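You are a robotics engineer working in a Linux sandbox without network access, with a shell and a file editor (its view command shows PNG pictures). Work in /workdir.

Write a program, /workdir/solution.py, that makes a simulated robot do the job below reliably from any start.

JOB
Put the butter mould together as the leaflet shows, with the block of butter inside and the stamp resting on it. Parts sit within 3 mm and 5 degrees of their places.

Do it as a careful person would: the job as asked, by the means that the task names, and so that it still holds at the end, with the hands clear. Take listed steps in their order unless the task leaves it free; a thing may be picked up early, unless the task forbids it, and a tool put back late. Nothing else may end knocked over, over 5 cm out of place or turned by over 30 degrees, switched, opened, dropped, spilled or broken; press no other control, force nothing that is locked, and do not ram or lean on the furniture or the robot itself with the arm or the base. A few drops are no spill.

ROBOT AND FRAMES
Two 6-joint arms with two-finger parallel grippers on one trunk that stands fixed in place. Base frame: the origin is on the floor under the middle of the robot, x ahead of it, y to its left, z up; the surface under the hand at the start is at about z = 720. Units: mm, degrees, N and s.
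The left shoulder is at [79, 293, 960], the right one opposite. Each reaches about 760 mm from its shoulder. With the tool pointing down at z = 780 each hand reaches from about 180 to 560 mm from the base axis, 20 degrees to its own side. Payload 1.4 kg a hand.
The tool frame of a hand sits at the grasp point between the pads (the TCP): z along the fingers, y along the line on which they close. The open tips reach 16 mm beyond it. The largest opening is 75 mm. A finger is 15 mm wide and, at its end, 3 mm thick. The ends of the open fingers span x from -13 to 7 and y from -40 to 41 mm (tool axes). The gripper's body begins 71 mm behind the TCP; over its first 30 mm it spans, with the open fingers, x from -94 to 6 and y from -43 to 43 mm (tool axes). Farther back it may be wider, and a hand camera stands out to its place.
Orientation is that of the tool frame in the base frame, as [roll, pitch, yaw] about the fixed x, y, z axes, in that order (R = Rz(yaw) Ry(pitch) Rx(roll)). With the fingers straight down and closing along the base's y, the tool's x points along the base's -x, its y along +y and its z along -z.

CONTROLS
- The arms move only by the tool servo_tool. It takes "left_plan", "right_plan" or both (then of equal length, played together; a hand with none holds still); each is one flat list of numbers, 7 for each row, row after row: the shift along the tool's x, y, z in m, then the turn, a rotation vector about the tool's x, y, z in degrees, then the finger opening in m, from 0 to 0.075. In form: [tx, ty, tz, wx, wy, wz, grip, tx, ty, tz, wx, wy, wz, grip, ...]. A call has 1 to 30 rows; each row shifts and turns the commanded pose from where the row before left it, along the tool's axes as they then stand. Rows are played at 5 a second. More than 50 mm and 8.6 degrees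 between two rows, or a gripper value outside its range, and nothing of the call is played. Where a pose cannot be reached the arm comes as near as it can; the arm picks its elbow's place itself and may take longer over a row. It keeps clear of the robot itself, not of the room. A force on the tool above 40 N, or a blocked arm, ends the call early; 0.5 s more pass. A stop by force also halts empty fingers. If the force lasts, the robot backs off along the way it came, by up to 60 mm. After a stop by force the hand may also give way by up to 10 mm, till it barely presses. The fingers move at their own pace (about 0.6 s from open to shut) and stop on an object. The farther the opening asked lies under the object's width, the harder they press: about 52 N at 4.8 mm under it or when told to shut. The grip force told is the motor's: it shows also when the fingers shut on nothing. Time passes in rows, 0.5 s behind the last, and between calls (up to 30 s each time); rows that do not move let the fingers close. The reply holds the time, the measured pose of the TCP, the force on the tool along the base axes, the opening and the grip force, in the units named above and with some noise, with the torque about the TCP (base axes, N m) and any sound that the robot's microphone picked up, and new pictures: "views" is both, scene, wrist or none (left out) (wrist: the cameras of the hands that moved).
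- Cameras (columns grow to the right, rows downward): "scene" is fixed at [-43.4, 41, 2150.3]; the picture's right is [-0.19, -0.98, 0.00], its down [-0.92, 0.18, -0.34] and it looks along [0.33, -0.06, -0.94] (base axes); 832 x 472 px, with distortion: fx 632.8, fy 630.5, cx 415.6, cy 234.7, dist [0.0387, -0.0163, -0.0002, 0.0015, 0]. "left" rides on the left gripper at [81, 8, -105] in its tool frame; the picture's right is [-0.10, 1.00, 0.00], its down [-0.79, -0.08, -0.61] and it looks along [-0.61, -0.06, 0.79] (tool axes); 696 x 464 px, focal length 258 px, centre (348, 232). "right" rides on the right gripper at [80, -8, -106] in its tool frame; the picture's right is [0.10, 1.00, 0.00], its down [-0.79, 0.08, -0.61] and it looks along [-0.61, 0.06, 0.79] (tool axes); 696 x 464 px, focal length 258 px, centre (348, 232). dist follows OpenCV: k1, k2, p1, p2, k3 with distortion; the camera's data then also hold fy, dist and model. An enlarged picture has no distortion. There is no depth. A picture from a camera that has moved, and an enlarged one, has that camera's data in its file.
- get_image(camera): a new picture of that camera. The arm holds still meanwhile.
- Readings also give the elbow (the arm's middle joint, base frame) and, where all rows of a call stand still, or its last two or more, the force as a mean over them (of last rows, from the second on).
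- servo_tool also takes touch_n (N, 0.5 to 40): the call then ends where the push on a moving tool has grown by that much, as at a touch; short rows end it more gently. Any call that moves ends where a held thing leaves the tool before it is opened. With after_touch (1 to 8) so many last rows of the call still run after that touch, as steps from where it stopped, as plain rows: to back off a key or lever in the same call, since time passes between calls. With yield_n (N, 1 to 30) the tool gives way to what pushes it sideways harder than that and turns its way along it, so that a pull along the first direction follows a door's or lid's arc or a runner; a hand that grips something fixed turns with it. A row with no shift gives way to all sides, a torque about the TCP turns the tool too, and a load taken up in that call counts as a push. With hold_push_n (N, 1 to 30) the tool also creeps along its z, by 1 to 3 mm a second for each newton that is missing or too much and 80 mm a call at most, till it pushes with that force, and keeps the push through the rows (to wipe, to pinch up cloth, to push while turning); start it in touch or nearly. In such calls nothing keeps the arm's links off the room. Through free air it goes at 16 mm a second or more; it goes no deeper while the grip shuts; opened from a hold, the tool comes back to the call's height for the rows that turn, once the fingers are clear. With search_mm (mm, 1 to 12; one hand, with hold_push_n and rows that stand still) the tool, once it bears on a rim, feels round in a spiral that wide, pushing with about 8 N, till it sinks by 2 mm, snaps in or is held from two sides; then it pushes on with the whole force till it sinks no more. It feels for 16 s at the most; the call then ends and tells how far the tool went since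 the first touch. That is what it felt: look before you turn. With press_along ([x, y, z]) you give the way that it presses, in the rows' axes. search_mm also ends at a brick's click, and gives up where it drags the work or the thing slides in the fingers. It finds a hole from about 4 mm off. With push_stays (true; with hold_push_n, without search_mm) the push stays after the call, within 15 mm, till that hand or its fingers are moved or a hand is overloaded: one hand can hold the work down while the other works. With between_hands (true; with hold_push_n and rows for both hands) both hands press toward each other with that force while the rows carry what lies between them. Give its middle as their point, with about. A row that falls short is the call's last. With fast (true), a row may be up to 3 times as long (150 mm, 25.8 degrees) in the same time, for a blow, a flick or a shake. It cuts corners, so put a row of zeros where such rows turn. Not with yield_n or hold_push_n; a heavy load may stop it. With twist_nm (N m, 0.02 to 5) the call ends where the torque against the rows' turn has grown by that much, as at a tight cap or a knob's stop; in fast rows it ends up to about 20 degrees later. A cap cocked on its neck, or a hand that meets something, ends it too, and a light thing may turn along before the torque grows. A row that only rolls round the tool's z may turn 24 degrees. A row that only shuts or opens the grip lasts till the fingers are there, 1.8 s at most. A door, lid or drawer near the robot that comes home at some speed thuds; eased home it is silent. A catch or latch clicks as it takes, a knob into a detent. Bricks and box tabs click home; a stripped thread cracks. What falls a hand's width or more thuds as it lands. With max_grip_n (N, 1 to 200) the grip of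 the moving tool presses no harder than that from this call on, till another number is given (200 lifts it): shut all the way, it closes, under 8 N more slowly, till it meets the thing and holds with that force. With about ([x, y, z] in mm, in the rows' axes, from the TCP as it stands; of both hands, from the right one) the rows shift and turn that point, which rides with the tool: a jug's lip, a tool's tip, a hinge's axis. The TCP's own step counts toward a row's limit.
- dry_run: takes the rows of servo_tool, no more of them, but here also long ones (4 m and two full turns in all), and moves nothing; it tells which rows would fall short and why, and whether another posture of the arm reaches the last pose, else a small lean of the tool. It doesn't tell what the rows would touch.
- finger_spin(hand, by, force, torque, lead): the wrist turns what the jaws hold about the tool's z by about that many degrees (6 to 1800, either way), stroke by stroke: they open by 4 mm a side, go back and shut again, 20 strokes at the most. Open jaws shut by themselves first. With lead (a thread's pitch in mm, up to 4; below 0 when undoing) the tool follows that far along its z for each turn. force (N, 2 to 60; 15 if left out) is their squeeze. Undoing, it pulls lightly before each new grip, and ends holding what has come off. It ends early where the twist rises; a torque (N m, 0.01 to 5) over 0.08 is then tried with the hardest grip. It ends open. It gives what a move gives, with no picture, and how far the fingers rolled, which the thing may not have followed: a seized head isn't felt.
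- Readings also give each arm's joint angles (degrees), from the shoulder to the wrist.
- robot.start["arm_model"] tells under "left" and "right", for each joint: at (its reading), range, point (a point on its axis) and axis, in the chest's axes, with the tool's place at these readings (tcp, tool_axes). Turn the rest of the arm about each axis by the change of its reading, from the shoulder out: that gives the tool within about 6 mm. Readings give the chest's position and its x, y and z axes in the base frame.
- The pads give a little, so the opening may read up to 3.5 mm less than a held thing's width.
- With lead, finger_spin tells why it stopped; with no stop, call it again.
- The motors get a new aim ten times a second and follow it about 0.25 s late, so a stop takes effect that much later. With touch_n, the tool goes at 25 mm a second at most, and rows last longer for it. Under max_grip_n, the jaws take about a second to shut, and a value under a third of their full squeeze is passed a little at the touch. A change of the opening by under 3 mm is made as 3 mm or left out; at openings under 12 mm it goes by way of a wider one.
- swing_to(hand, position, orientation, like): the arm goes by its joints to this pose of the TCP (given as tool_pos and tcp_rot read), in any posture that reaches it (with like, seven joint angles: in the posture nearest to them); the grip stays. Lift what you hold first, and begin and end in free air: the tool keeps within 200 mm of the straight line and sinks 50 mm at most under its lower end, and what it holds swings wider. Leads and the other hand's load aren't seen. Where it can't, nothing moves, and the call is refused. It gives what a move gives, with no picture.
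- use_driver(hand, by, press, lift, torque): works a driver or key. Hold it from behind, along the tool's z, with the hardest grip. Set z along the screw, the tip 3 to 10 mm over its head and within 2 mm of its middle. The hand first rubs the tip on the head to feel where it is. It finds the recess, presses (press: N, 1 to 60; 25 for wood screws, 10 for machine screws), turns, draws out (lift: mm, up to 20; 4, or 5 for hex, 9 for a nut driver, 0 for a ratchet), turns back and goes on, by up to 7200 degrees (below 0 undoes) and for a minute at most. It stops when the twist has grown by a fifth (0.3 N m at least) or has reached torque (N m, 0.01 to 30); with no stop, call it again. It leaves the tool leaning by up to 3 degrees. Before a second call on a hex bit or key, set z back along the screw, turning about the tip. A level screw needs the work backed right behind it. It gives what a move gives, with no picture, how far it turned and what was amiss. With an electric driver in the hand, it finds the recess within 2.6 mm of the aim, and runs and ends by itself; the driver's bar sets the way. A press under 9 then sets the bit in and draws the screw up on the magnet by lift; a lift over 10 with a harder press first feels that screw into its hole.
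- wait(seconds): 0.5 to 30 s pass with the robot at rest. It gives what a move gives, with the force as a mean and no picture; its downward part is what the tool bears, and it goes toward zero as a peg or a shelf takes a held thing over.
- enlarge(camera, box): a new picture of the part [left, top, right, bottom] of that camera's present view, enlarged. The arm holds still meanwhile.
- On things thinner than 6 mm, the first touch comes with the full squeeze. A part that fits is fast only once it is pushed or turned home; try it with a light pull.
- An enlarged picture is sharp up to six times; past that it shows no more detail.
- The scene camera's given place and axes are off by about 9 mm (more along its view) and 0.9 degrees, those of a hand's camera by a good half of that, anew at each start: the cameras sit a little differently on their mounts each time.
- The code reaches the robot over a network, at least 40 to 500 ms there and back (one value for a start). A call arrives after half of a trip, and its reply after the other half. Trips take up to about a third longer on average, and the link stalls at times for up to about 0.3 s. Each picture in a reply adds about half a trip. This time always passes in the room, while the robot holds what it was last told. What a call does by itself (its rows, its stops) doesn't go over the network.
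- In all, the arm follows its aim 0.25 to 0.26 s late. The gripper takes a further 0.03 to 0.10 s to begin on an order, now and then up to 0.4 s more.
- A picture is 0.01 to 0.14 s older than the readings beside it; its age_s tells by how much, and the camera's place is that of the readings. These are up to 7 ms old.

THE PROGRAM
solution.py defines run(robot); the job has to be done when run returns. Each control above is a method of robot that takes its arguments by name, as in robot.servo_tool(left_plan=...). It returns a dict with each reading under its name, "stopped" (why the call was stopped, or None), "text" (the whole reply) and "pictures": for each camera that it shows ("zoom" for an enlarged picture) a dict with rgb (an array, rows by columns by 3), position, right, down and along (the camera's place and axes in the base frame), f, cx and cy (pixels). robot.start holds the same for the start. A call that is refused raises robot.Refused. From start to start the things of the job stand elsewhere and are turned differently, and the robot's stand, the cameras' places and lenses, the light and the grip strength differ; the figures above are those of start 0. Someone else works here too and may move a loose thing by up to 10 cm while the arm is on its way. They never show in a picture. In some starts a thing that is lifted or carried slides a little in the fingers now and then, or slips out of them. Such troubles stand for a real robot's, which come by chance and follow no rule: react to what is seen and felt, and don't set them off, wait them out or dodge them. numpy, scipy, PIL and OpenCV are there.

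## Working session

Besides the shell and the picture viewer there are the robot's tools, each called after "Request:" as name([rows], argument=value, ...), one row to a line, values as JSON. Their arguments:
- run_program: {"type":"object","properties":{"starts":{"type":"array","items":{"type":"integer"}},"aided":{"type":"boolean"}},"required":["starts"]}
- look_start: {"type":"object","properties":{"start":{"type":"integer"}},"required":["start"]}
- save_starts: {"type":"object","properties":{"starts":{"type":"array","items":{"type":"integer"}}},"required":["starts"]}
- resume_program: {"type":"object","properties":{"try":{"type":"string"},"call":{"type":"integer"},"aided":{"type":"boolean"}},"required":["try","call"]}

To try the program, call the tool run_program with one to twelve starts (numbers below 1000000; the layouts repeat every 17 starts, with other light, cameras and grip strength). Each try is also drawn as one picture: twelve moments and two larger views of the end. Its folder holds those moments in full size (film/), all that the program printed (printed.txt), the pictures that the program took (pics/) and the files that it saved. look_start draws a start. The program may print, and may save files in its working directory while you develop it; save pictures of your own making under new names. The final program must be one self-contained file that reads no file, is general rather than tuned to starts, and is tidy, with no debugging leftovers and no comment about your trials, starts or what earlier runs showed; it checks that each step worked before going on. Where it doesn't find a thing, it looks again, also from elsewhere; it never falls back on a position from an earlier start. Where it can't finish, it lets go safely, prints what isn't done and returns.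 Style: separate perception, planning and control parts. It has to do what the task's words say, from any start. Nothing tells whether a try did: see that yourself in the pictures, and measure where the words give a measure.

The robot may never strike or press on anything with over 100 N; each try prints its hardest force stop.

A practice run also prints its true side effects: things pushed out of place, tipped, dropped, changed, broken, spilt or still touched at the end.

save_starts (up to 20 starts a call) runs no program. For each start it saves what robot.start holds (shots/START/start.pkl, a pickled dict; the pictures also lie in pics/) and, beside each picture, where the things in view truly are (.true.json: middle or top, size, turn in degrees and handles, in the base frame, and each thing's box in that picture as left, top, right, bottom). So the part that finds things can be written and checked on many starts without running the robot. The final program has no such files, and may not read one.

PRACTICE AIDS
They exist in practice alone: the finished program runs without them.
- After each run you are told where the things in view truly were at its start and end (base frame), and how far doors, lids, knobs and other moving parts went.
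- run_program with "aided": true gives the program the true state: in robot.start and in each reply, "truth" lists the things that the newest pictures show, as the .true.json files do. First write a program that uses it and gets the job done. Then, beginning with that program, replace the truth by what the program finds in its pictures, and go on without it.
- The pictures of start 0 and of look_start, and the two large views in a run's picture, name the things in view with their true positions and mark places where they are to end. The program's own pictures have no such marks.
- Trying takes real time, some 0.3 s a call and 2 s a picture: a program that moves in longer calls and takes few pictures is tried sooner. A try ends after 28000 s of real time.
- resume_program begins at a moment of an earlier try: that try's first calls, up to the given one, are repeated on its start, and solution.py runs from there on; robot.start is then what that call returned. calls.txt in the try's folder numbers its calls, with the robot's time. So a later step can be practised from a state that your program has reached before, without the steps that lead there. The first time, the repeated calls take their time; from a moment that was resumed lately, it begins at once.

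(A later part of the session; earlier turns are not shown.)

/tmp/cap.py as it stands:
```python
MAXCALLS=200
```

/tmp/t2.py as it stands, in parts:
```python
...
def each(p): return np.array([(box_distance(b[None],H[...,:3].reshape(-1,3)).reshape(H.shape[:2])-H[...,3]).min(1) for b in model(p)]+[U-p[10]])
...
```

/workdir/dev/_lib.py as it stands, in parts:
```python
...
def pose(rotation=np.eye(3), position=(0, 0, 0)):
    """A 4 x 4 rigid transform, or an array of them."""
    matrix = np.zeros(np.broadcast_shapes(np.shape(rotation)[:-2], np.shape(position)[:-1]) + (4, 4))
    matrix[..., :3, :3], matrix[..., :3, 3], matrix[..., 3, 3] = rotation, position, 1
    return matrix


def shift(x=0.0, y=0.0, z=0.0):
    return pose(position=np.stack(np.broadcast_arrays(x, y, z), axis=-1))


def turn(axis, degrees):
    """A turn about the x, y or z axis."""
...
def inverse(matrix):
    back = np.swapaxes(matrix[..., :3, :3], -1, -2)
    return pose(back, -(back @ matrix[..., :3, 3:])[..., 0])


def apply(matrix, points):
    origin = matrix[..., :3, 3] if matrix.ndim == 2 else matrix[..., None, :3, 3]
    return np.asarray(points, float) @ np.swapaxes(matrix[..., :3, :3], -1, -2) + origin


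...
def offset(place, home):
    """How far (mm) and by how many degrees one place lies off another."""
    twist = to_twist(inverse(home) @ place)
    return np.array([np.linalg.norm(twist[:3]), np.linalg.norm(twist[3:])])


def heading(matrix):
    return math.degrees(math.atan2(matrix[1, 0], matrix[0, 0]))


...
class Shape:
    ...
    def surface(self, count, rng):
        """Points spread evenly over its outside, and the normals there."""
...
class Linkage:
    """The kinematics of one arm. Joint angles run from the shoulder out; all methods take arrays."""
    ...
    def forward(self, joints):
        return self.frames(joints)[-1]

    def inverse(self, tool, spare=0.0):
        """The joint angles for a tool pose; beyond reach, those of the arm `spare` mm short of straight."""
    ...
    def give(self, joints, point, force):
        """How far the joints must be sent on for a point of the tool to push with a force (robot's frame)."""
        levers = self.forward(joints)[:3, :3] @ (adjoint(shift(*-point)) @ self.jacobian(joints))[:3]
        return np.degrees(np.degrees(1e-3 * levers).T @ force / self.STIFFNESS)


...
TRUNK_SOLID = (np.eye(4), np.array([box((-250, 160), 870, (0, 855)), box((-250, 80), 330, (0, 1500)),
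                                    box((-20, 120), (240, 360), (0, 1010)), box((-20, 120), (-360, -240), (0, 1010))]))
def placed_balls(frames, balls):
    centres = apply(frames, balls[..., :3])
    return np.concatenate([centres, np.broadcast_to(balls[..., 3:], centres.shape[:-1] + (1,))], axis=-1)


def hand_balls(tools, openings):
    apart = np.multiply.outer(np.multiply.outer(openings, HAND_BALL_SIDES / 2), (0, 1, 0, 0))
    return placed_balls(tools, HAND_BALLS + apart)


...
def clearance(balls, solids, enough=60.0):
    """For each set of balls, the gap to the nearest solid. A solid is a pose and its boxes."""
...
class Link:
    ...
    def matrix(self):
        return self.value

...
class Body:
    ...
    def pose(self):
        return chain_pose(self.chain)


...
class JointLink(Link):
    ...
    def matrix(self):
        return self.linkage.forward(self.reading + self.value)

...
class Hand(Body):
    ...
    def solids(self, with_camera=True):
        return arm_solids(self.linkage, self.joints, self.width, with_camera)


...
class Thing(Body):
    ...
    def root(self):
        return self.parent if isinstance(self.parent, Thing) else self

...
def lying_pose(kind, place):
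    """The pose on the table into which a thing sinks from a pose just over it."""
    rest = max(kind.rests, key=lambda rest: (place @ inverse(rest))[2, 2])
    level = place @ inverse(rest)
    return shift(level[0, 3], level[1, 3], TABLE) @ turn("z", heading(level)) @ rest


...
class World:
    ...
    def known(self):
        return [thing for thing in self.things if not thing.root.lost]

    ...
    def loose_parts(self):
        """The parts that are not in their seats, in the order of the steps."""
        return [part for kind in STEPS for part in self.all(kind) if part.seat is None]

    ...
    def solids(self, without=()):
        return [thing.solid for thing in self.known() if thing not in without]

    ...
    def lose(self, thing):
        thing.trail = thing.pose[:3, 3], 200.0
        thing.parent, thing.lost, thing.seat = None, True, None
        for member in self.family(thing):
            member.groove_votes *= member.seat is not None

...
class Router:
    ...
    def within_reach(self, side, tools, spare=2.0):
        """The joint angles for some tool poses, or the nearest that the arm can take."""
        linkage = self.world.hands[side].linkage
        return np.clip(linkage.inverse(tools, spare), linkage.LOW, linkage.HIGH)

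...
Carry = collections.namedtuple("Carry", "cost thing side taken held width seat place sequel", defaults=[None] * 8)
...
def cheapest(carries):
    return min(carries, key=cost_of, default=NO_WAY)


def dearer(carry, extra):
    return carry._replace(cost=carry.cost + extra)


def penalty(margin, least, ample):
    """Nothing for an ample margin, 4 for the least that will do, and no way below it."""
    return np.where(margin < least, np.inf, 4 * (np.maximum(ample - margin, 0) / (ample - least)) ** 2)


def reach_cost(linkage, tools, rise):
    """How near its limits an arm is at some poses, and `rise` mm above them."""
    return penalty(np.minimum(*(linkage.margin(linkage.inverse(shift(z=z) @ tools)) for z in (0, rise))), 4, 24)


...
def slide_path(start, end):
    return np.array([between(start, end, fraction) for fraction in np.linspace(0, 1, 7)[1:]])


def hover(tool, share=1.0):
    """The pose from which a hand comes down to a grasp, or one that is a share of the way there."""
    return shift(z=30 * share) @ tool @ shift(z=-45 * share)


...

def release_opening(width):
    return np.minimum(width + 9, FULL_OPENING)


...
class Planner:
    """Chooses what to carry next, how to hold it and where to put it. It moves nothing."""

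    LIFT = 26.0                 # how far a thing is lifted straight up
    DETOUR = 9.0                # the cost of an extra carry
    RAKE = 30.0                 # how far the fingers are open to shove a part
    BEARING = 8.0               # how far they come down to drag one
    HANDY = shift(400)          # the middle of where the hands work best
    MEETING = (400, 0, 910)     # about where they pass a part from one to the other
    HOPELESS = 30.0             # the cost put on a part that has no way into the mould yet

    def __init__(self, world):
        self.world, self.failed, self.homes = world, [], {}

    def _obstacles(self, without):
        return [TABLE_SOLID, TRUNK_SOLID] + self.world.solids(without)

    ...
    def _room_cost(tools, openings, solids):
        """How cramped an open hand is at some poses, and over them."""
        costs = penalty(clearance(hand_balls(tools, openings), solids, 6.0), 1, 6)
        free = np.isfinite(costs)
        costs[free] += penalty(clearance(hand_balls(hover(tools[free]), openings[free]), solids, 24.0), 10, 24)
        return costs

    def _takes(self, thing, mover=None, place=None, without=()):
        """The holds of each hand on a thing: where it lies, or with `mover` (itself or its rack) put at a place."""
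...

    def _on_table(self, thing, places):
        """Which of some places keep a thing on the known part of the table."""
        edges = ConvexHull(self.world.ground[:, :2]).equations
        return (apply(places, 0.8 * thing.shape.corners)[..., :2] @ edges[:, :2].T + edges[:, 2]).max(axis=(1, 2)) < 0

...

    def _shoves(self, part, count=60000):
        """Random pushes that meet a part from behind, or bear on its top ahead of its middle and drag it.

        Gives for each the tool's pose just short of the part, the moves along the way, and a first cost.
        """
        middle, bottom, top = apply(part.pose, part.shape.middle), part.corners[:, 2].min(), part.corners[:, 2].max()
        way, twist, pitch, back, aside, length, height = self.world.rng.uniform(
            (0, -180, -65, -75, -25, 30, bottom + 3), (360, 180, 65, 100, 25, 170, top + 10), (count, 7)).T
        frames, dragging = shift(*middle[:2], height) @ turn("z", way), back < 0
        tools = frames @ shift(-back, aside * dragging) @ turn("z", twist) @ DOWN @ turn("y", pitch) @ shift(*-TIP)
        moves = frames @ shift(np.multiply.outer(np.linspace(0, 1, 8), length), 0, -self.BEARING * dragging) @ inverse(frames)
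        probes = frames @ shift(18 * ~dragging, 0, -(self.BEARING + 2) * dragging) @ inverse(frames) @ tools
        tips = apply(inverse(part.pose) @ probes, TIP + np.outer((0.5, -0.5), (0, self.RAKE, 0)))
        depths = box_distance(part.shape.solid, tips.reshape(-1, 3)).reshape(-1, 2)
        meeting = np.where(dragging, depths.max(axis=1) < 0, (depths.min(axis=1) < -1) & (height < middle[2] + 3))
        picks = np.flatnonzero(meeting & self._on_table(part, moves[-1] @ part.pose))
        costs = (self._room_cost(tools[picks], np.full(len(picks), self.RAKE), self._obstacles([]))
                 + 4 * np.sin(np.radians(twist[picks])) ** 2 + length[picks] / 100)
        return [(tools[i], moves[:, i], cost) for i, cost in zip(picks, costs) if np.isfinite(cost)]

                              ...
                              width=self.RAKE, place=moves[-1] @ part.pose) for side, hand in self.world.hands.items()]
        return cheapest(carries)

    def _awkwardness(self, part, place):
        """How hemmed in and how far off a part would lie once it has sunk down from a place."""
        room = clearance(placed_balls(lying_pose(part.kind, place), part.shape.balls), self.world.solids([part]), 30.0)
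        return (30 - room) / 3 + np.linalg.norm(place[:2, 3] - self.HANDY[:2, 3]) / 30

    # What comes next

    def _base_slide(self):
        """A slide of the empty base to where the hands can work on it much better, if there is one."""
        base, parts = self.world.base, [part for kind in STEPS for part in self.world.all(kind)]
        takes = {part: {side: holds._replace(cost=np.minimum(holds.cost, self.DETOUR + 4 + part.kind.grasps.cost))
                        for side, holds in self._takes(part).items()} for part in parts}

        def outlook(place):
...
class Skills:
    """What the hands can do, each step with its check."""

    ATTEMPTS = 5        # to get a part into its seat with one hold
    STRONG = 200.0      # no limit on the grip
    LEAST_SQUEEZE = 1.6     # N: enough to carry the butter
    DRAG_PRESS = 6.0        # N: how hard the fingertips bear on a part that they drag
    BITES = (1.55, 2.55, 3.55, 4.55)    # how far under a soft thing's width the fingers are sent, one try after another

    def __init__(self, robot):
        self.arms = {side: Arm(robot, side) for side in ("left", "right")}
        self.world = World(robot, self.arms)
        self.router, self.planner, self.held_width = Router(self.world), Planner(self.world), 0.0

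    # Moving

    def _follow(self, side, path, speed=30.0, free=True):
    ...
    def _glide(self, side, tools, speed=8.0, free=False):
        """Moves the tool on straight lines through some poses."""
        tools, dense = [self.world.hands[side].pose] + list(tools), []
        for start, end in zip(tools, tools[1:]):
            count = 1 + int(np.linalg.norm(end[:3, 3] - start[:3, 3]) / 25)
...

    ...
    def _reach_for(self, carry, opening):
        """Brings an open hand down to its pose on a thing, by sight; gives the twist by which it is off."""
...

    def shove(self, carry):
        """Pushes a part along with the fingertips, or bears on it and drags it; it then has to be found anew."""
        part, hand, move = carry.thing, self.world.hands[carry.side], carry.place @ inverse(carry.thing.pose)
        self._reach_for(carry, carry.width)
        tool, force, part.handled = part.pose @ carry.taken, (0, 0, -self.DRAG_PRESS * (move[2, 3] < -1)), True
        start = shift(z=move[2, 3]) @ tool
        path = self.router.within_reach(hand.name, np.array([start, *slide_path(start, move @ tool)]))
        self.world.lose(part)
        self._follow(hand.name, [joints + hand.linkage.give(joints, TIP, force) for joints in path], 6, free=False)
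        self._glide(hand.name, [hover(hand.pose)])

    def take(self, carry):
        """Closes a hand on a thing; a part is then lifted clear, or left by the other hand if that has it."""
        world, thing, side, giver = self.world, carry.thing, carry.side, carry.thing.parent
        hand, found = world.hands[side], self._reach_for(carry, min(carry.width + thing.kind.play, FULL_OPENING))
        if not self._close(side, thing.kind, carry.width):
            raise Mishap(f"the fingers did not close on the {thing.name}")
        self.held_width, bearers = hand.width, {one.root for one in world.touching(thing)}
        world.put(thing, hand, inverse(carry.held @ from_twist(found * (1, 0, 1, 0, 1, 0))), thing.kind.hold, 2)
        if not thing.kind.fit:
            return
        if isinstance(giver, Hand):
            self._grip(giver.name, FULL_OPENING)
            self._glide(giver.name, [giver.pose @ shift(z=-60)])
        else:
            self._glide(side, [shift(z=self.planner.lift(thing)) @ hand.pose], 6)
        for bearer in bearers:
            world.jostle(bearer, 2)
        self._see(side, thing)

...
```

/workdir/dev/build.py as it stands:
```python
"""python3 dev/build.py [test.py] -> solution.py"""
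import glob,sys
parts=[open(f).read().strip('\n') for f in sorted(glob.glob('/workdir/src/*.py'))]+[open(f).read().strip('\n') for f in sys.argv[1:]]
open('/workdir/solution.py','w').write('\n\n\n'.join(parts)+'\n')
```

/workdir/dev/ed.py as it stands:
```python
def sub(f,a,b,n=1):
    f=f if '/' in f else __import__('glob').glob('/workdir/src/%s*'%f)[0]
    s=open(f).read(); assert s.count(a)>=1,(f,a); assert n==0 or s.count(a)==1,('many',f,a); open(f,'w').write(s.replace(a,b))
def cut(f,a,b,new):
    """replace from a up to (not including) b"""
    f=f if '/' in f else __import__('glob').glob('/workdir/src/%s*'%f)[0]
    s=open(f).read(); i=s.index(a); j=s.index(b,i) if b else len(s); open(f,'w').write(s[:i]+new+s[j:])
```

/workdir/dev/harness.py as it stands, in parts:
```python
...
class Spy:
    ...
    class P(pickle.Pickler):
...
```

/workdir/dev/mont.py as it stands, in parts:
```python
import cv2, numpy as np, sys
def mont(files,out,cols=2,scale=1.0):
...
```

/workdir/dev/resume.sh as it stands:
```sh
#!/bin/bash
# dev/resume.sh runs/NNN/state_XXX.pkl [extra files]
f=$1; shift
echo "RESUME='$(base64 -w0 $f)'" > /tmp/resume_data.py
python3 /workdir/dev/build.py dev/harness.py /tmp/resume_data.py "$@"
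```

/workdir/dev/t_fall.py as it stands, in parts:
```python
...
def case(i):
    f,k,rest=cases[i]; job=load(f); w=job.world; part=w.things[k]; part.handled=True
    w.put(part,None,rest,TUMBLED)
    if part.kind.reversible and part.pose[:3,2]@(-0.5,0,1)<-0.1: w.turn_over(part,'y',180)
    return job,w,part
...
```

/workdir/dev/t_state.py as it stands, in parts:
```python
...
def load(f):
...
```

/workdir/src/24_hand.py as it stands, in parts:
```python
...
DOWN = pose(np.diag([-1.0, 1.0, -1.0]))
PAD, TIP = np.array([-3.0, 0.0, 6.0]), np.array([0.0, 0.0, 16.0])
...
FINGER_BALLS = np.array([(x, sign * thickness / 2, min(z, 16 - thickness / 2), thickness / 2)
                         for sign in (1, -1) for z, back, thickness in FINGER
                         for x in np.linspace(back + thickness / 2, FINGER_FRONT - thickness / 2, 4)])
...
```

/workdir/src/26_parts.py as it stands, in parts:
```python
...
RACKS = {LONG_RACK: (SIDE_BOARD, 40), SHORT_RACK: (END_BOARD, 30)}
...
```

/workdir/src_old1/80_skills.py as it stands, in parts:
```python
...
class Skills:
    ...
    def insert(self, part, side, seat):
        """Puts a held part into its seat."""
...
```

```bash
cd /workdir/dev && cat > /tmp/mv.py <<'E'
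import sys; sys.path.insert(0,'/workdir/dev')
from offline import *
M=pickle.load(open(sys.argv[1]+'/moves.pkl','rb'))
for m in M:
    if int(sys.argv[2])<=m['call']<=int(sys.argv[3]):
        L=Linkage(m['side']); tip=lambda q:apply(L.forward(q),TIP)
        print(m['call'],m['by'],'from',tip(m['q0']),'want',tip(m['path'][0]),tip(m['path'][-1]),'got',tip(m['q']),'aim',tip(m['aim']),'F',m['force'],'z',L.forward(m['q'])[:3,2].round(2),m['q'].round())
E
python3 /tmp/mv.py /workdir/runs/040_start48 143 193; cd ..; python3 dev/mont.py /tmp/m.png 3 0.7 runs/040_start48/ov_{108,141,175}.jpg; sed -n 1,3p runs/040_start48/calls.txt | cut -c1-400
```

```text
143 ['_reach_for', '_settle'] from [662.1 115.9 768.6] want [663.5 114.7 773. ] [663.5 114.7 763. ] got [665.7 112.4 766.6] aim [665.6 109.6 755.7] F [-2.4, -0.6, 1.0] z [ 0.8  0.1 -0.6] [ 22.  61.  73.  -4. 111.  17.]
144 ['_reach_for', '_glide'] from [665.7 112.4 766.6] want [671.3 114.  753.8] [677.  115.6 741.1] got [674.7 114.  740.1] aim [673.4 117.1 727.1] F [-4.0, 1.4, 0.3] z [ 0.8  0.1 -0.6] [ 21.  67.  68.  -4. 110.  17.]
146 ['_begin', 'shove'] from [674.7 114.  740.1] want [637.8 127.2 680.3] [595.7 101.8 685.3] got [634.6  98.8 728.2] aim [605.6  96.6 707.8] F [5.1, -0.1, 0.9] z [ 0.8  0.1 -0.6] [ 25.  63.  80. -11. 115.  21.]
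147 ['shove', '_glide'] from [634.6  98.8 728.2] want [622.9  97.7 747.5] [599.4  95.4 786. ] got [603.8  95.5 789.8] aim [600.2  94.6 802.8] F [3.2, -0.5, -1.6] z [ 0.8  0.1 -0.6] [ 27.  49.  91.  -8. 116.  23.]
148 ['park', 'travel'] from [603.8  95.5 789.8] want [603.9  95.5 818.7] [303.9 396.2 972.3] got [304.1 393.4 975.6] aim [300.  392.8 978. ] F [1.1, 0.3, 1.4] z [ 0.2 -0.3 -0.9] [-32.   4.  99.  76.  67. -30.]
156 ['_travel_to', 'travel'] from [303.6 392.9 975.7] want [303.6 392.9 975.7] [652.9 123.6 801.2] got [645.9 120.7 793.1] aim [648.7 125.1 783.1] F [-1.4, 0.3, 0.5] z [ 0.7  0.1 -0.7] [ 22.  56.  72.   8. 113.  21.]
158 ['_reach_for', '_glide'] from [645.9 120.7 793.1] want [657.7 121.5 782.3] [669.5 122.3 771.5] got [665.1 125.1 765.3] aim [672.5 122.8 761.1] F [-3.2, 1.5, 1.1] z [ 0.7  0.1 -0.7] [ 21.  63.  66.   6. 113.  21.]
160 ['_reach_for', '_settle'] from [665.1 125.1 765.3] want [673.7 122.6 774. ] [673.7 122.6 764. ] got [674.  122.4 764.6] aim [672.6 123.7 749. ] F [-2.5, -0.4, 2.1] z [ 0.8  0.1 -0.7] [ 21.  65.  63.   6. 112.  21.]
161 ['_reach_for', '_glide'] from [674.  122.4 764.6] want [680.3 123.4 753. ] [686.5 124.4 741.4] got [686.5 122.5 741.4] aim [685.9 126.5 730.3] F [-5.2, 2.0, 0.2] z [ 0.8  0.1 -0.7] [ 21.  71.  57.   7. 112.  20.]
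164 ['_begin', 'shove'] from [686.5 122.5 741.4] want [648.2 134.4 682.5] [575.1  87.8 690.8] got [617.4  85.3 735. ] aim [586.9  84.1 710.4] F [4.9, -0.7, 3.0] z [ 0.8  0.1 -0.6] [ 28.  61.  78.  -2. 119.  27.]
165 ['shove', '_glide'] from [617.4  85.3 735. ] want [606.2  83.4 754.8] [583.9  79.4 794.3] got [590.6  79.2 798. ] aim [586.9  80.4 809.6] F [3.4, -1.6, -0.5] z [ 0.8  0.1 -0.6] [ 30.  49.  86.   2. 120.  29.]
166 ['park', 'travel'] from [590.6  79.2 798. ] want [590.6  79.1 815.4] [303.6 395.6 972.6] got [305.7 397.5 977.6] aim [301.9 394.  979. ] F [1.0, 0.6, 1.1] z [ 0.2 -0.3 -0.9] [-33.   5.  97.  77.  67. -30.]
174 ['_travel_to', 'travel'] from [ 304.9 -389.7  980.7] want [ 304.9 -389.7  980.7] [585.7  27.4 787.5] got [587.6  28.7 796. ] aim [585.   28.5 777.4] F [0.4, 0.2, 1.3] z [ 0.4  0.5 -0.8] [ 29.  61.  58.  22.  76. -13.]
176 ['rise', '_glide'] from [587.6  28.7 796. ] want [587.8  28.8 816.1] [588.4  29.2 876.4] got [587.7  29.1 873.5] aim [591.   31.4 902.5] F [-1.1, 0.4, -1.4] z [ 0.4  0.5 -0.8] [ 29.  58.  47.  36.  77. -12.]
177 ['park', 'travel'] from [587.7  29.1 873.5] want [587.7  29.1 873.5] [ 305.6 -388.9  975.2] got [ 309.4 -393.6  976.8] aim [ 303.2 -385.6  981.4] F [2.4, -1.8, 0.4] z [ 0.2  0.4 -0.9] [-34.   6.  97.  77.  63. -30.]
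179 ['_travel_to', 'travel'] from [305.3 397.  977.1] want [305.3 397.  977.1] [608.6  72.5 802. ] got [605.   73.6 797.4] aim [608.   74.8 787.3] F [-2.5, -0.4, 0.4] z [ 0.6 -0.2 -0.8] [23. 52. 74. 14. 93.  2.]
181 ['_reach_for', '_glide'] from [605.   73.6 797.4] want [613.1  68.7 784.2] [621.3  63.7 771.1] got [621.6  62.9 773.3] aim [627.7  57.8 767.5] F [-3.3, 1.6, -0.8] z [ 0.6 -0.2 -0.8] [23. 58. 70. 10. 92.  3.]
183 ['_reach_for', '_settle'] from [621.6  62.9 773.3] want [624.1  60.6 773.6] [624.1  60.6 763.6] got [626.2  60.3 765.8] aim [621.9  58.9 748.4] F [-1.0, -0.6, 0.9] z [ 0.6 -0.2 -0.8] [23. 60. 68. 10. 92.  3.]
184 ['_reach_for', '_settle'] from [626.2  60.3 765.8] want [624.1  60.6 773.6] [624.1  60.6 773.6] got [625.1  60.6 768.9] aim [624.5  57.8 785.5] F [2.5, -1.3, -1.0] z [ 0.6 -0.2 -0.8] [23. 60. 68. 11. 92.  3.]
185 ['_reach_for', '_settle'] from [625.1  60.6 768.9] want [624.1  60.6 773.6] [624.1  60.6 763.6] got [626.6  60.6 765.9] aim [620.1  60.4 746.3] F [-0.2, -0.6, 0.5] z [ 0.6 -0.2 -0.8] [23. 60. 68. 10. 92.  3.]
186 ['_reach_for', '_settle'] from [626.6  60.6 765.9] want [624.1  60.6 773.6] [624.1  60.6 773.6] got [623.6  62.5 772. ] aim [623.3  58.3 789.4] F [2.6, -0.2, -1.6] z [ 0.6 -0.2 -0.8] [23. 59. 69. 12. 92.  3.]
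187 ['_reach_for', '_settle'] from [623.6  62.5 772. ] want [624.1  60.6 773.6] [624.1  60.6 763.6] got [627.6  60.9 766.9] aim [620.8  64.7 745.4] F [0.9, -0.5, 1.0] z [ 0.6 -0.2 -0.7] [23. 60. 69. 10. 93.  3.]
188 ['_reach_for', '_settle'] from [627.6  60.9 766.9] want [624.1  60.6 773.6] [624.1  60.6 773.6] got [623.   61.  771.7] aim [622.1  57.2 788.9] F [2.4, -1.3, -0.3] z [ 0.6 -0.2 -0.8] [23. 59. 69. 11. 92.  3.]
189 ['_reach_for', '_settle'] from [623.   61.  771.7] want [624.1  60.6 773.6] [624.1  60.6 763.6] got [624.   60.4 763.2] aim [617.5  59.6 744.3] F [-0.3, 0.6, 1.1] z [ 0.6 -0.2 -0.8] [23. 60. 69. 10. 92.  3.]
190 ['_reach_for', '_glide'] from [624.   60.4 763.2] want [629.3  58.4 751.2] [634.5  56.4 739.3] got [635.7  55.3 740.3] aim [637.5  50.9 731.6] F [-3.1, 1.9, 1.9] z [ 0.6 -0.2 -0.8] [23. 66. 63. 10. 92.  3.]
192 ['_begin', 'shove'] from [635.7  55.3 740.3] want [598.1  71.7 685.9] [571.   58.4 688.3] got [619.8  51.6 738.9] aim [580.6  55.1 707.9] F [5.8, -1.0, 4.8] z [ 0.7 -0.2 -0.7] [25. 62. 73.  2. 95.  5.]
193 ['shove', '_glide'] from [619.8  51.6 738.9] want [610.1  54.9 759.9] [590.9  61.4 801.8] got [593.2  63.6 805.1] aim [589.9  63.1 815.7] F [2.9, -1.3, -0.9] z [ 0.7 -0.2 -0.7] [25. 48. 84.  5. 96.  5.]
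1 3.7 s servo_tool
2 4.5 s swing_to
3 8.1 s servo_tool
```

View /tmp/m.png

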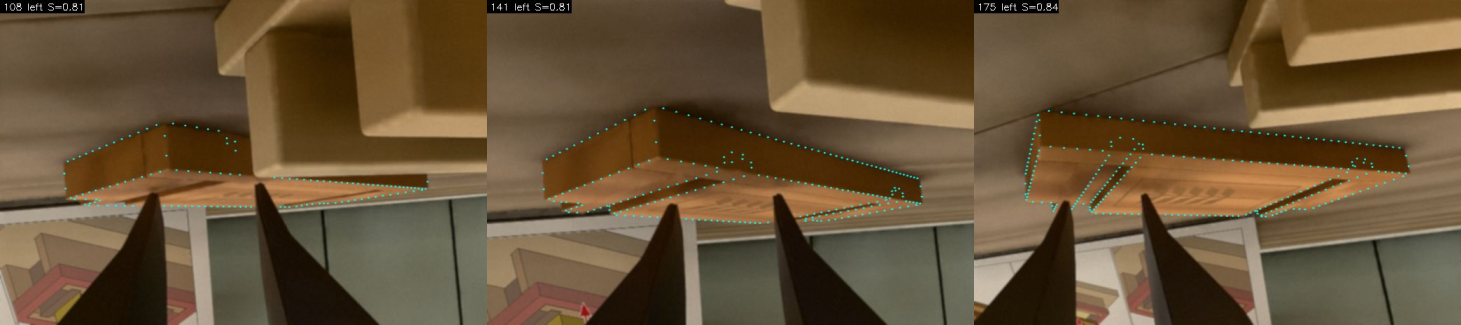

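```bash
cd /workdir && cat > /tmp/e.py <<'E'
import sys; sys.path.insert(0,'/workdir/dev')
from ed import *
cut('62','    def _shoves(self','    # What comes next','''    # Shoving

    def _shoves(self, part, count=60000):
        """Random pushes on a part's sides: the tool's poses along the way, those of the part, and a first cost."""
        rng, (points, normals) = self.world.rng, part.shape.surface(count, self.world.rng)
        points, normals = apply(part.pose, points), normals @ part.pose[:3, :3].T
        slant, back, length, bearing, lean, twist = rng.uniform((-30, 8, 40, 0, 0, 0), (30, 28, 170, 360, 65, 360), (len(points), 6)).T
        frames = shift(*points.T) @ turn("z", np.degrees(np.arctan2(-normals[:, 1], -normals[:, 0])) + slant)
        tools = shift(-back, 0, -5) @ turn("z", bearing) @ turn("y", lean) @ turn("z", twist) @ DOWN @ shift(*-TIP)
        travel = np.outer(np.linspace(0, 1, 8), length)
        tools, places = frames @ shift(travel) @ tools, pushed_places(part, frames, np.maximum(travel - back, 0))
        swing = np.linalg.norm((places[-1] - places[0])[:, :3, :3], axis=(1, 2))
        picks = np.flatnonzero((np.abs(normals[:, 2]) < 0.7) & (swing < 1.1) & self._on_table(part, places[-1]))
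        reach = {side: reach_cost(hand.linkage, tools[:, picks], self.LIFT).max(axis=0) for side, hand in self.world.hands.items()}
        for side, costs in reach.items():
            near = picks[np.isfinite(costs)]
            costs = (costs[np.isfinite(costs)] + (length / 100 + (lean / 45) ** 2 + swing)[near]
                     + self._room_cost(tools[0, near], np.full(len(near), self.RAKE), self._obstacles([])))
            yield from ((side, tools[:, i], places[:, i], cost) for i, cost in zip(near, costs) if np.isfinite(cost))

    def _shove(self, part):
        """A push with the fingertips that brings a part which no hand can take to where one can. A rack may go along."""
        racks = [one for one in self.world.known() if one.root.kind in RACKS and one is not part]
        fixed, yielding, options = self.world.solids([part] + racks) + [TRUNK_SOLID], [one.solid for one in racks], []
        for side, tools, places, cost in self._shoves(part):
            gaps, rack_gaps = (clearance(placed_balls(places, part.shape.balls), solids, 2.0) for solids in (fixed, yielding))
            move, rest = tools[-1] @ inverse(tools[0]), lying_pose(part.kind, places[-1])
            cost += (penalty(clearance(hand_balls(tools, self.RAKE), fixed + yielding, 8.0).min(), 1, 8)
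                     + 2 * penalty(gaps.min() - gaps[0], -7, 0) + self._awkwardness(part, rest)
                     + np.mean(np.minimum.accumulate(rack_gaps) < rack_gaps[0] - 4) * np.linalg.norm(move[:3, 3]) / 30)
            options.append((Carry(cost, part, side, inverse(part.pose) @ tools[0], width=self.RAKE, place=move @ part.pose), rest))
        return cheapest(dearer(carry, min(self.DETOUR, *(holds.cost.min() / 2 for holds in self._takes(part, part, rest).values())))
                        for carry, rest in sorted(options, key=lambda option: option[0].cost)[:200])

    def _awkwardness(self, part, place):
        """How hemmed in and how far off a part would lie at a place."""
        room = clearance(placed_balls(place, part.shape.balls), self.world.solids([part]), 20.0)
        return (20 - max(room, -4)) / 5 + np.linalg.norm(apply(place, part.shape.middle)[:2] - self.HANDY[:2, 3]) / 25

''')
sub('62','''    BEARING = 8.0               # how far they come down to drag one
''','')
sub('62','RAKE = 30.0 ','RAKE = 12.0 ')
sub('62','''def release_opening(''','''def pushed_places(part, frames, travel):
    """Where a part gets to if the origins of some frames, which lie on it, are pushed along x. It swings round them."""
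    x, y, _ = apply(inverse(frames) @ part.pose, part.shape.middle[None])[:, 0].T
    ease = np.hypot(x, y) / (x * x + y * y + (np.ptp(part.shape.corners, axis=0) ** 2).sum() / 15)
    bearing = 2 * np.arctan(np.tan(np.arctan2(y, x) / 2) * np.exp(ease * travel))
    return frames @ shift(travel) @ turn("z", np.degrees(bearing - np.arctan2(y, x))) @ inverse(frames) @ part.pose


def release_opening(''')
cut('80','    def shove(self','    def take(self','''    def shove(self, carry):
        """Pushes a part along with the fingertips; it then has to be found anew."""
        part, hand, move = carry.thing, self.world.hands[carry.side], carry.place @ inverse(carry.thing.pose)
        self._reach_for(carry, carry.width)
        tool, force, part.handled = part.pose @ carry.taken, self.SHOVE_FORCE * move[:3, 3] / np.linalg.norm(move[:3, 3]), True
        path = self.router.within_reach(hand.name, slide_path(tool, move @ tool))
        self.world.lose(part)
        self._follow(hand.name, [joints + hand.linkage.give(joints, TIP, force) for joints in path], 6, free=False)
        self._glide(hand.name, [hover(hand.pose)])

''')
sub('80','''    DRAG_PRESS = 6.0        # N: how hard the fingertips bear on a part that they drag
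''','''    SHOVE_FORCE = 1.0       # N: about what it takes to slide a part
''')
E
python3 /tmp/e.py; cd dev; sed -i 's/^    w.put(part,None,rest,TUMBLED)/    w.put(part,None,rest,TUMBLED); w.note_ground()/' t_fall.py; python3 t_state.py runs/038_start48/state_121.pkl ; python3 t_fall.py rest S,E,St $(grep -hE '^[0-9]+ ' /tmp/fs.txt /tmp/fe.txt | cut -d' ' -f1)
```

```text
side board [698.6 162.4 726. ] [-0. -1. -0.]
end board [387.7 158.1 728.1] [-0. -0.  1.]
runs/038_start48/state_121.pkl side board left cost 30.1 [ 35.1 -14.5 -16.8  53.2 123.7 -77.2] SHOVE [683.1 105.7] [58.8  0. ] y SHOVE 3s
13 side board [662. 200. 730.] tilt 97 LR+Lf take inf S l 18 SHOVE 3s
27 end board [335.  49. 771.] tilt 25 B+S take inf E l 12 SHOVE 12s
58 side board [781. 131. 738.] tilt 111 LR take inf S l 33 SHOVE 3s
59 side board [749. 102. 737.] tilt 72 B take inf S l 30 SHOVE 3s
61 side board [829.  66. 726.] tilt 90  take inf NO WAY 3s
63 side board [825. 122. 726.] tilt 90 LR take inf NO WAY 3s
64 side board [765. 102. 748.] tilt 113 B+LR take inf S l 31 SHOVE 3s
69 end board [632. -10. 815.] tilt 43 S+S take inf E l 16 SHOVE 5s
71 end board [583. 135. 730.] tilt 86 B+SR take inf E l 29 SHOVE 1s
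96 stamp [ 428. -183.  748.] tilt 123  take inf St r 6 SHOVE 16s
128 end board [630.  57. 738.] tilt 75 B take inf E l 24 SHOVE 2s
172 end board [487.  29. 783.] tilt 41 B+S take inf E l 15 SHOVE 7s
241 side board [640. 307. 745.] tilt 102 LR take inf S l 26 SHOVE 4s
250 side board [770. 242. 726.] tilt 90 LR take inf NO WAY 2s
295 side board [629. 296. 745.] tilt 102 LR take inf S l 29 SHOVE 4s
296 side board [708. 307. 738.] tilt 110 LR take inf S l 36 SHOVE 3s
300 side board [626. 280. 750.] tilt 86 LR+S take inf S l 27 SHOVE 4s
301 side board [612. 285. 760.] tilt 35 LR+S take inf S l 23 SHOVE 9s
303 side board [625. 303. 750.] tilt 90 LR+S take inf S l 30 SHOVE 4s
304 side board [598.  13. 755.] tilt 180  take inf S l 16 SHOVE 12s
308 side board [627. 201. 760.] tilt 4 LR take inf S l 13 SHOVE 8s
309 side board [605. 293. 746.] tilt 69 LR take inf S l 23 SHOVE 5s
313 side board [725. 307. 726.] tilt 90  take inf NO WAY 2s
354 side board [649. -39. 749.] tilt 90 B+LR take inf S l 25 SHOVE 3s
411 side board [635. 113. 726.] tilt 90 LR take inf S l 20 SHOVE 2s
464 side board [694.  47. 739.] tilt 95 LR take inf S l 24 SHOVE 2s
468 side board [647. 163. 745.] tilt 72 LR take inf S l 23 SHOVE 5s
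483 end board [ 463. -101.  774.] tilt 90 B+S take inf E r 23 SHOVE 5s
500 stamp [ 462. -561.  748.] tilt 123  take inf St r 22 SHOVE 4s
527 end board [211. 145. 725.] tilt 90  take inf E l 21 SHOVE 1s
531 end board [271. 162. 759.] tilt 33 SR+E take inf E l 9 SHOVE 11s
536 end board [176. 157. 725.] tilt 90  take inf NO WAY 1s
564 side board [809. -55. 741.] tilt 102 LR take inf S r 38 SHOVE 3s
573 side board [709.  93. 740.] tilt 110 LR+SR take inf S r 31 SHOVE 2s
574 side board [741.  20. 750.] tilt 90 LR take inf NO WAY 2s
576 side board [734. -28. 750.] tilt 90 LR take inf S r 26 SHOVE 2s
578 side board [678. -22. 745.] tilt 68 LR take inf S r 24 SHOVE 2s
584 end board [591. -36. 725.] tilt 90  take inf E r 29 SHOVE 1s
[(('end board', False, 'SHOVE'), 9), (('end board', False, 'WAY'), 1), (('side board', False, 'SHOVE'), 21), (('side board', False, 'WAY'), 5), (('side board', True, ''), 9), (('stamp', False, 'SHOVE'), 2)]
```

```bash
cd /workdir; grep -n "def pushed_places\|def _shoves\|SHOVE_FORCE" src/*.py; printf 'MAXCALLS=260\n' > /tmp/cap.py; sh dev/resume.sh runs/038_start48/state_121.pkl /tmp/cap.py
```

```text
src/62_plan.py:51:def pushed_places(part, frames, travel):
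src/62_plan.py:308:    def _shoves(self, part, count=60000):
src/80_skills.py:15:    SHOVE_FORCE = 1.0       # N: about what it takes to slide a part
src/80_skills.py:197:        tool, force, part.handled = part.pose @ carry.taken, self.SHOVE_FORCE * move[:3, 3] / np.linalg.norm(move[:3, 3]), True
```

Request:
resume_program(try="038_start48", call=121, aided=true)

```text
start 48: the program ran to its end; ended at 309 s after 38 calls; force stops 0; side effects: none; picture: runs/041_start48/film.png
truly, at the start (base frame, mm): butter mould base middle [575.0, -62.0, 731.0], turned 54.0 degrees; grooved side board middle [592.0, 186.0, 763.0], turned -110.0 degrees; dark end board middle [395.0, 101.0, 758.0], turned -79.0 degrees; grooved side board middle [517.0, 214.0, 763.0], turned -110.0 degrees; dark end board middle [384.0, 160.0, 758.0], turned -79.0 degrees; mould hoop middle [594.0, -323.0, 728.0], turned 179.0 degrees; block of cold butter middle [392.0, -40.0, 743.0], turned 65.0 degrees; butter stamp middle [503.0, -532.0, 749.0], turned 71.0 degrees; butter slab middle [400.0, -303.0, 725.0], turned -91.0 degrees; short board rack middle [389.0, 131.0, 732.0], turned 11.0 degrees; long board rack middle [555.0, 200.0, 732.0], turned -110.0 degrees
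truly, at the end (base frame, mm): butter mould base middle [505.0, -86.0, 731.0], turned 66.0 degrees; grooved side board middle [535.0, -100.0, 767.0], turned -114.0 degrees; dark end board middle [395.0, 101.0, 758.0], turned -79.0 degrees; grooved side board middle [720.0, 141.0, 726.0], turned -134.0 degrees; dark end board middle [384.0, 160.0, 758.0], turned -79.0 degrees; mould hoop middle [594.0, -323.0, 728.0], turned 179.0 degrees; block of cold butter middle [392.0, -40.0, 743.0], turned 65.0 degrees; butter stamp middle [503.0, -532.0, 749.0], turned 71.0 degrees; butter slab middle [400.0, -303.0, 725.0], turned -91.0 degrees; short board rack middle [389.0, 131.0, 732.0], turned 11.0 degrees; long board rack middle [553.0, 201.0, 732.0], turned -111.0 degrees
Trouble: no hand has a way to make the next step
Trouble: no hand has a way to make the next step
Trouble: no hand has a way to make the next step
Trouble: no hand has a way to make the next step
Trouble: no hand has a way to make the next step
Trouble: no hand has a way to make the next step
Not in place: side board, end board, end board, hoop, butter, stamp
```

```bash
cd /workdir/dev && ls ../runs/041_start48/state_*; cat > /tmp/sh.py <<'E'
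import sys; sys.path.insert(0,'/workdir/dev')
from t_fall import *
def stages(w,P,part,count=200000):
    rng=w.rng; points, normals = part.shape.surface(count, rng)
    points, normals = apply(part.pose, points), normals @ part.pose[:3, :3].T
    k=np.abs(normals[:,2])<.7; points,normals=points[k],normals[k]; print('sides',len(points))
    slant, back, length, bearing, lean, twist = rng.uniform((-30, 8, 40, 0, 0, 0), (30, 28, 170, 360, 65, 360), (len(points), 6)).T
    frames = shift(*points.T) @ turn("z", np.degrees(np.arctan2(-normals[:, 1], -normals[:, 0])) + slant)
    tools = shift(-back, 0, -5) @ turn("z", bearing) @ turn("y", lean) @ turn("z", twist) @ DOWN @ shift(*-TIP)
    travel = np.outer(np.linspace(0, 1, 8), length)
    tools, places = frames @ shift(travel) @ tools, pushed_places(part, frames, np.maximum(travel - back, 0))
    swing = np.linalg.norm((places[-1] - places[0])[:, :3, :3], axis=(1, 2))
    for side,h in w.hands.items():
        r0=np.isfinite(reach_cost(h.linkage,tools[0],26)); i=np.flatnonzero(r0); r=np.isfinite(reach_cost(h.linkage,tools[:,i],26).max(0))
        room=np.isfinite(P._room_cost(tools[0,i],np.full(len(i),12.),P._obstacles([]))); tab=P._on_table(part,places[-1,i]); sw=swing[i]<1.1
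        print(side,'reach0',len(i),'reach all',r.sum(),'room',room.sum(),'table',tab.sum(),'swing',sw.sum(),'room&reach',(room&r).sum(),'&tab',(room&r&tab).sum(),'all',(r&room&tab&sw).sum())
        j=i[room&r][:8]
        print(np.c_[apply(inverse(part.pose),points[j]),back[j],lean[j],length[j],swing[j]])
for a in sys.argv[1:]:
    if a.isdigit(): job,w,part=case(int(a))
    else: job=load('/workdir/'+a); w=job.world; part=w.loose_parts()[0]; part.lost=False
    stages(w,job.planner,part)
E
python3 /tmp/sh.py runs/041_start48/state_129.pkl 313 250 574
```

```text
../runs/041_start48/state_121.pkl
../runs/041_start48/state_129.pkl
../runs/041_start48/state_135.pkl
../runs/041_start48/state_141.pkl
../runs/041_start48/state_147.pkl
../runs/041_start48/state_153.pkl
sides 47637
left reach0 2240 reach all 905 room 52 table 653 swing 1604 room&reach 6 &tab 1 all 1
[[-80.    5.7  24.6  20.1  33.7  42.1   0.2]
 [ 15.1   5.8  -0.   18.6  41.   55.8   0.1]
 [-80.    4.7   3.2  13.3  24.7 135.9   1.3]
 [-50.4   5.9   0.   20.4  35.2  49.    0.3]
 [-43.5   5.9   0.   18.5  40.2  50.4   0.3]
 [-80.    5.4   1.6  16.9  34.5 138.9   1.3]]
right reach0 213 reach all 24 room 0 table 30 swing 176 room&reach 0 &tab 0 all 0
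[]
sides 47480
left reach0 2819 reach all 1342 room 7 table 443 swing 2028 room&reach 3 &tab 1 all 1
[[ 80.   -5.7   7.2  14.2  37.9 162.2   0.9]
 [-80.   -5.8   5.   10.4  25.3  41.5   0.2]
 [-80.   -5.5  34.9  13.8  43.   43.4   0.1]]
right reach0 0 reach all 0 room 0 table 0 swing 0 room&reach 0 &tab 0 all 0
[]
sides 47327
left reach0 1453 reach all 511 room 12 table 401 swing 1025 room&reach 1 &tab 0 all 0
[[80.  -5.6 30.8 17.  42.7 41.2  0. ]]
right reach0 0 reach all 0 room 0 table 0 swing 0 room&reach 0 &tab 0 all 0
[]
sides 47372
left reach0 905 reach all 238 room 84 table 452 swing 657 room&reach 9 &tab 2 all 1
[[ 65.   -0.1  70.   26.9  64.7  78.5   0.6]
 [ 80.   -2.3  17.9  27.5  58.3  52.9   0. ]
 [ 80.   -0.7  31.5  22.8  45.4 114.2   0.9]
 [ 80.   -6.   41.3  16.4  41.7  41.1   0.1]
 [ 69.4  -0.2  54.   24.1  64.6 106.2   1.1]
 [ 70.3  -3.1  54.   19.4  55.7 155.2   1.6]
 [ 79.   -4.4  54.   26.7  48.8 133.8   1.3]
 [ 76.1   1.2  54.   21.7  59.8  71.6   0.7]]
right reach0 789 reach all 240 room 236 table 218 swing 600 room&reach 46 &tab 22 all 14
[[ 65.5   2.   70.   22.4  43.6 142.4   1.5]
 [ 63.5   2.9  70.   27.2  46.8 121.3   1.2]
 [ 80.    0.4   3.8  15.8  56.6  55.7   0.2]
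 [ 73.7   0.4  -0.   23.1  45.4  62.1   0.5]
 [ 65.8  -3.   70.   11.7  51.   51.2   0.5]
 [ 73.3  -2.8  54.   27.4  55.  114.5   1.1]
 [ 65.8  -5.6  66.7  23.4  48.5  51.4   0.2]
 [ 75.6  -5.8  54.   25.7  55.8  89.9   0.8]]
```

```bash
cd /workdir && cat > /tmp/e.py <<'E'
import sys; sys.path.insert(0,'/workdir/dev')
from ed import *
cut('62','    def _shoves(self','    def _awkwardness','''    def _pokes(self, part, hand, count=100000):
        """Random poses of a hand just off a part's sides: frames on the part with x along the push, the poses, their costs."""
        rng, (points, normals) = self.world.rng, part.shape.surface(count, self.world.rng)
        inward = -normals @ part.pose[:3, :3].T
        points, inward = (each[np.abs(inward[:, 2]) < 0.7][:count // 5] for each in (apply(part.pose, points), inward))
        slant, back, lean, sway, twist = rng.uniform((-30, 10, -30, -25, -120), (30, 30, 70, 25, 120), (len(points), 5)).T
        frames = shift(*points.T) @ turn("z", bearing(inward) + slant)
        tools = (turn("z", bearing(points - hand.linkage.root)) @ turn("x", sway) @ turn("y", -lean) @ turn("z", twist)
                 @ DOWN @ shift(*-TIP))
        tools[:, :3, 3] += (frames @ shift(-back))[:, :3, 3]
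        balls = hand_balls(tools, self.RAKE)[:, :len(FINGER_BALLS)]
        tools[:, 2, 3] += points[:, 2] - 6 - (balls[..., 2] - balls[..., 3]).min(axis=1)
        costs = reach_cost(hand.linkage, tools, self.LIFT) + (lean / 45) ** 2
        near = np.flatnonzero(np.isfinite(costs))[:5000]
        costs = costs[near] + self._room_cost(tools[near], np.full(len(near), self.RAKE), self._obstacles([]))
        return frames[near], tools[near], costs

    def _shoves(self, part, hand, count=1200):
        """Pushes of random length by one hand: the carries, and where the part would come to rest. A rack may go along."""
        racks = [one for one in self.world.known() if one.root.kind in RACKS and one is not part]
        fixed, yielding = self.world.solids([part] + racks) + [TRUNK_SOLID], [one.solid for one in racks]
        pokes = [poke for poke in zip(*self._pokes(part, hand)) if np.isfinite(poke[2])]
        for frame, tool, cost in (8 * pokes)[:count]:
            travel = np.linspace(0, self.world.rng.uniform(45, 170), 8)
            moves, places = frame @ shift(travel) @ inverse(frame), pushed_places(part, frame, np.maximum(travel - 15, 0))
            swing, rest = offset(places[-1], places[0])[1], lying_pose(part.kind, places[-1])
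            if swing > 50 or not self._on_table(part, rest[None], 0.3)[0]:
                continue
            gaps, rack_gaps = (clearance(placed_balls(places, part.shape.balls), solids, 2.0) for solids in (fixed, yielding))
            cost += (penalty(clearance(hand_balls(moves @ tool, self.RAKE), fixed + yielding, 8.0).min(), 1, 8)
                     + reach_cost(hand.linkage, moves[-1] @ tool, self.LIFT) + 2 * penalty(gaps.min() - gaps[0], -7, 0)
                     + travel[-1] * (1 + 3 * np.mean(np.minimum.accumulate(rack_gaps) < rack_gaps[0] - 4)) / 100
                     + swing / 40 + self._awkwardness(part, rest))
            yield Carry(cost, part, hand.name, inverse(part.pose) @ tool, width=self.RAKE, place=moves[-1] @ part.pose), rest

    def _shove(self, part):
        """A push with the fingertips that brings a part which no hand can take to where one can."""
        options = [option for hand in self.world.hands.values() for option in self._shoves(part, hand)]
        return cheapest(dearer(carry, min(self.DETOUR, *(holds.cost.min() / 2 for holds in self._takes(part, part, rest).values())))
                        for carry, rest in sorted(options, key=lambda option: option[0].cost)[:200])

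''')
cut('62','def pushed_places','def release_opening(','''def pushed_places(part, frame, travel):
    """Where a part gets to as the origin of a frame on its side is pushed along x. It swings round that point."""
    x, y, _ = apply(inverse(frame) @ part.pose, part.shape.middle)
    ease = math.hypot(x, y) / (x * x + y * y + (np.ptp(part.shape.corners, axis=0) ** 2).sum() / 15)
    swing = 2 * np.arctan(math.tan(math.atan2(y, x) / 2) * np.exp(ease * travel)) - math.atan2(y, x)
    return frame @ shift(travel) @ turn("z", np.degrees(swing)) @ inverse(frame) @ part.pose


''')
sub('62','''    def _on_table(self, thing, places):
        """Which of some places keep a thing on the known part of the table."""
        edges = ConvexHull(self.world.ground[:, :2]).equations
        return (apply(places, 0.8 * thing.shape.corners)[..., :2] @ edges[:, :2].T + edges[:, 2]).max(axis=(1, 2)) < 0''','''    def _on_table(self, thing, places, share=0.8):
        """Which of some places keep a share of a thing, about its middle, on the known part of the table."""
        edges = ConvexHull(self.world.ground[:, :2]).equations
        core = share * thing.shape.corners + (1 - share) * thing.shape.middle
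        return (apply(places, core)[..., :2] @ edges[:, :2].T + edges[:, 2]).max(axis=(1, 2)) < 0''')
sub('10','''def heading(matrix):
    return math.degrees(math.atan2(matrix[1, 0], matrix[0, 0]))
''','''def bearing(vectors):
    return np.degrees(np.arctan2(vectors[..., 1], vectors[..., 0]))


def heading(matrix):
    return bearing(matrix[:3, 0])
''')
E
python3 /tmp/e.py; grep -n "bearing" src/*.py | grep -v "^src/62\|^src/10"; cd dev; python3 t_state.py runs/038_start48/state_121.pkl ; python3 t_fall.py rest S,E,St $(grep -hE '^[0-9]+ ' /tmp/fs.txt /tmp/fe.txt | cut -d' ' -f1)
```

```text
side board [698.6 162.4 726. ] [-0. -1. -0.]
end board [387.7 158.1 728.1] [-0. -0.  1.]
runs/038_start48/state_121.pkl side board left cost 16.5 [ 40.9 -16.7  25.4 120.2 -70.8  42.8] SHOVE [581.9 110.1] [127.9   0. ] y SHOVE 7s
13 side board [662. 200. 730.] tilt 97 LR+Lf take inf S l 14 SHOVE 8s
27 end board [335.  49. 771.] tilt 25 B+S take inf E l 20 SHOVE 10s
58 side board [781. 131. 738.] tilt 111 LR take inf S l 31 SHOVE 5s
59 side board [749. 102. 737.] tilt 72 B take inf S l 30 SHOVE 6s
61 side board [829.  66. 726.] tilt 90  take inf NO WAY 3s
63 side board [825. 122. 726.] tilt 90 LR take inf NO WAY 3s
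64 side board [765. 102. 748.] tilt 113 B+LR take inf S l 30 SHOVE 5s
69 end board [632. -10. 815.] tilt 43 S+S take inf E r 14 SHOVE 6s
71 end board [583. 135. 730.] tilt 86 B+SR take inf E l 18 SHOVE 6s
96 stamp [ 428. -183.  748.] tilt 123  take inf St r 7 SHOVE 7s
128 end board [630.  57. 738.] tilt 75 B take inf E l 21 SHOVE 9s
172 end board [487.  29. 783.] tilt 41 B+S take inf E r 18 SHOVE 8s
241 side board [640. 307. 745.] tilt 102 LR take inf S l 26 SHOVE 7s
250 side board [770. 242. 726.] tilt 90 LR take inf S l 30 SHOVE 5s
295 side board [629. 296. 745.] tilt 102 LR take inf S l 27 SHOVE 10s
296 side board [708. 307. 738.] tilt 110 LR take inf S l 31 SHOVE 6s
300 side board [626. 280. 750.] tilt 86 LR+S take inf S l 25 SHOVE 11s
301 side board [612. 285. 760.] tilt 35 LR+S take inf S r 28 SHOVE 11s
303 side board [625. 303. 750.] tilt 90 LR+S take inf S l 26 SHOVE 9s
304 side board [598.  13. 755.] tilt 180  take inf S l 16 SHOVE 14s
308 side board [627. 201. 760.] tilt 4 LR take inf S l 14 SHOVE 12s
309 side board [605. 293. 746.] tilt 69 LR take inf S l 22 SHOVE 10s
313 side board [725. 307. 726.] tilt 90  take inf S l 32 SHOVE 6s
354 side board [649. -39. 749.] tilt 90 B+LR take inf S l 21 SHOVE 10s
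411 side board [635. 113. 726.] tilt 90 LR take inf S l 13 SHOVE 8s
464 side board [694.  47. 739.] tilt 95 LR take inf S l 18 SHOVE 9s
468 side board [647. 163. 745.] tilt 72 LR take inf S l 21 SHOVE 12s
483 end board [ 463. -101.  774.] tilt 90 B+S take inf E r 20 SHOVE 7s
500 stamp [ 462. -561.  748.] tilt 123  take inf St r 21 SHOVE 4s
527 end board [211. 145. 725.] tilt 90  take inf E l 12 SHOVE 5s
531 end board [271. 162. 759.] tilt 33 SR+E take inf E l 9 SHOVE 11s
536 end board [176. 157. 725.] tilt 90  take inf E l 23 SHOVE 5s
564 side board [809. -55. 741.] tilt 102 LR take inf S r 28 SHOVE 5s
573 side board [709.  93. 740.] tilt 110 LR+SR take inf S r 29 SHOVE 10s
574 side board [741.  20. 750.] tilt 90 LR take inf S r 23 SHOVE 8s
576 side board [734. -28. 750.] tilt 90 LR take inf S r 23 SHOVE 10s
578 side board [678. -22. 745.] tilt 68 LR take inf S r 21 SHOVE 11s
584 end board [591. -36. 725.] tilt 90  take inf E r 15 SHOVE 8s
[(('end board', False, 'SHOVE'), 10), (('side board', False, 'SHOVE'), 24), (('side board', False, 'WAY'), 2), (('side board', True, ''), 9), (('stamp', False, 'SHOVE'), 2)]
```

```bash
cd /workdir && printf 'MAXCALLS=260\n' > /tmp/cap.py; sh dev/resume.sh runs/038_start48/state_121.pkl /tmp/cap.py
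```

```text
(no output)
```

Request:
resume_program(try="038_start48", call=121, aided=true)

```text
start 48: the program ran to its end; ended at 580 s after 139 calls; force stops 0; side effects: bm side1 is still touched; picture: runs/042_start48/film.png
truly, at the start (base frame, mm): butter mould base middle [575.0, -62.0, 731.0], turned 54.0 degrees; grooved side board middle [592.0, 186.0, 763.0], turned -110.0 degrees; dark end board middle [395.0, 101.0, 758.0], turned -79.0 degrees; grooved side board middle [517.0, 214.0, 763.0], turned -110.0 degrees; dark end board middle [384.0, 160.0, 758.0], turned -79.0 degrees; mould hoop middle [594.0, -323.0, 728.0], turned 179.0 degrees; block of cold butter middle [392.0, -40.0, 743.0], turned 65.0 degrees; butter stamp middle [503.0, -532.0, 749.0], turned 71.0 degrees; butter slab middle [400.0, -303.0, 725.0], turned -91.0 degrees; short board rack middle [389.0, 131.0, 732.0], turned 11.0 degrees; long board rack middle [555.0, 200.0, 732.0], turned -110.0 degrees
truly, at the end (base frame, mm): butter mould base middle [505.0, -87.0, 731.0], turned 66.0 degrees; grooved side board middle [535.0, -100.0, 767.0], turned -114.0 degrees; dark end board middle [395.0, 101.0, 758.0], turned -79.0 degrees; grooved side board middle [464.0, -74.0, 796.0], turned 66.0 degrees; dark end board middle [384.0, 160.0, 758.0], turned -79.0 degrees; mould hoop middle [594.0, -323.0, 728.0], turned 179.0 degrees; block of cold butter middle [392.0, -40.0, 743.0], turned 65.0 degrees; butter stamp middle [503.0, -532.0, 749.0], turned 71.0 degrees; short board rack middle [389.0, 131.0, 732.0], turned 11.0 degrees; butter slab middle [400.0, -303.0, 725.0], turned -91.0 degrees; long board rack middle [553.0, 201.0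, 732.0], turned -111.0 degrees; butter mould leaflet middle [853.0, -103.0, 853.0], turned -91.0 degrees
Trouble: the side board lies otherwise than thought
Trouble: the side board lies otherwise than thought
Trouble: the side board left the fingers
ENOUGH
```

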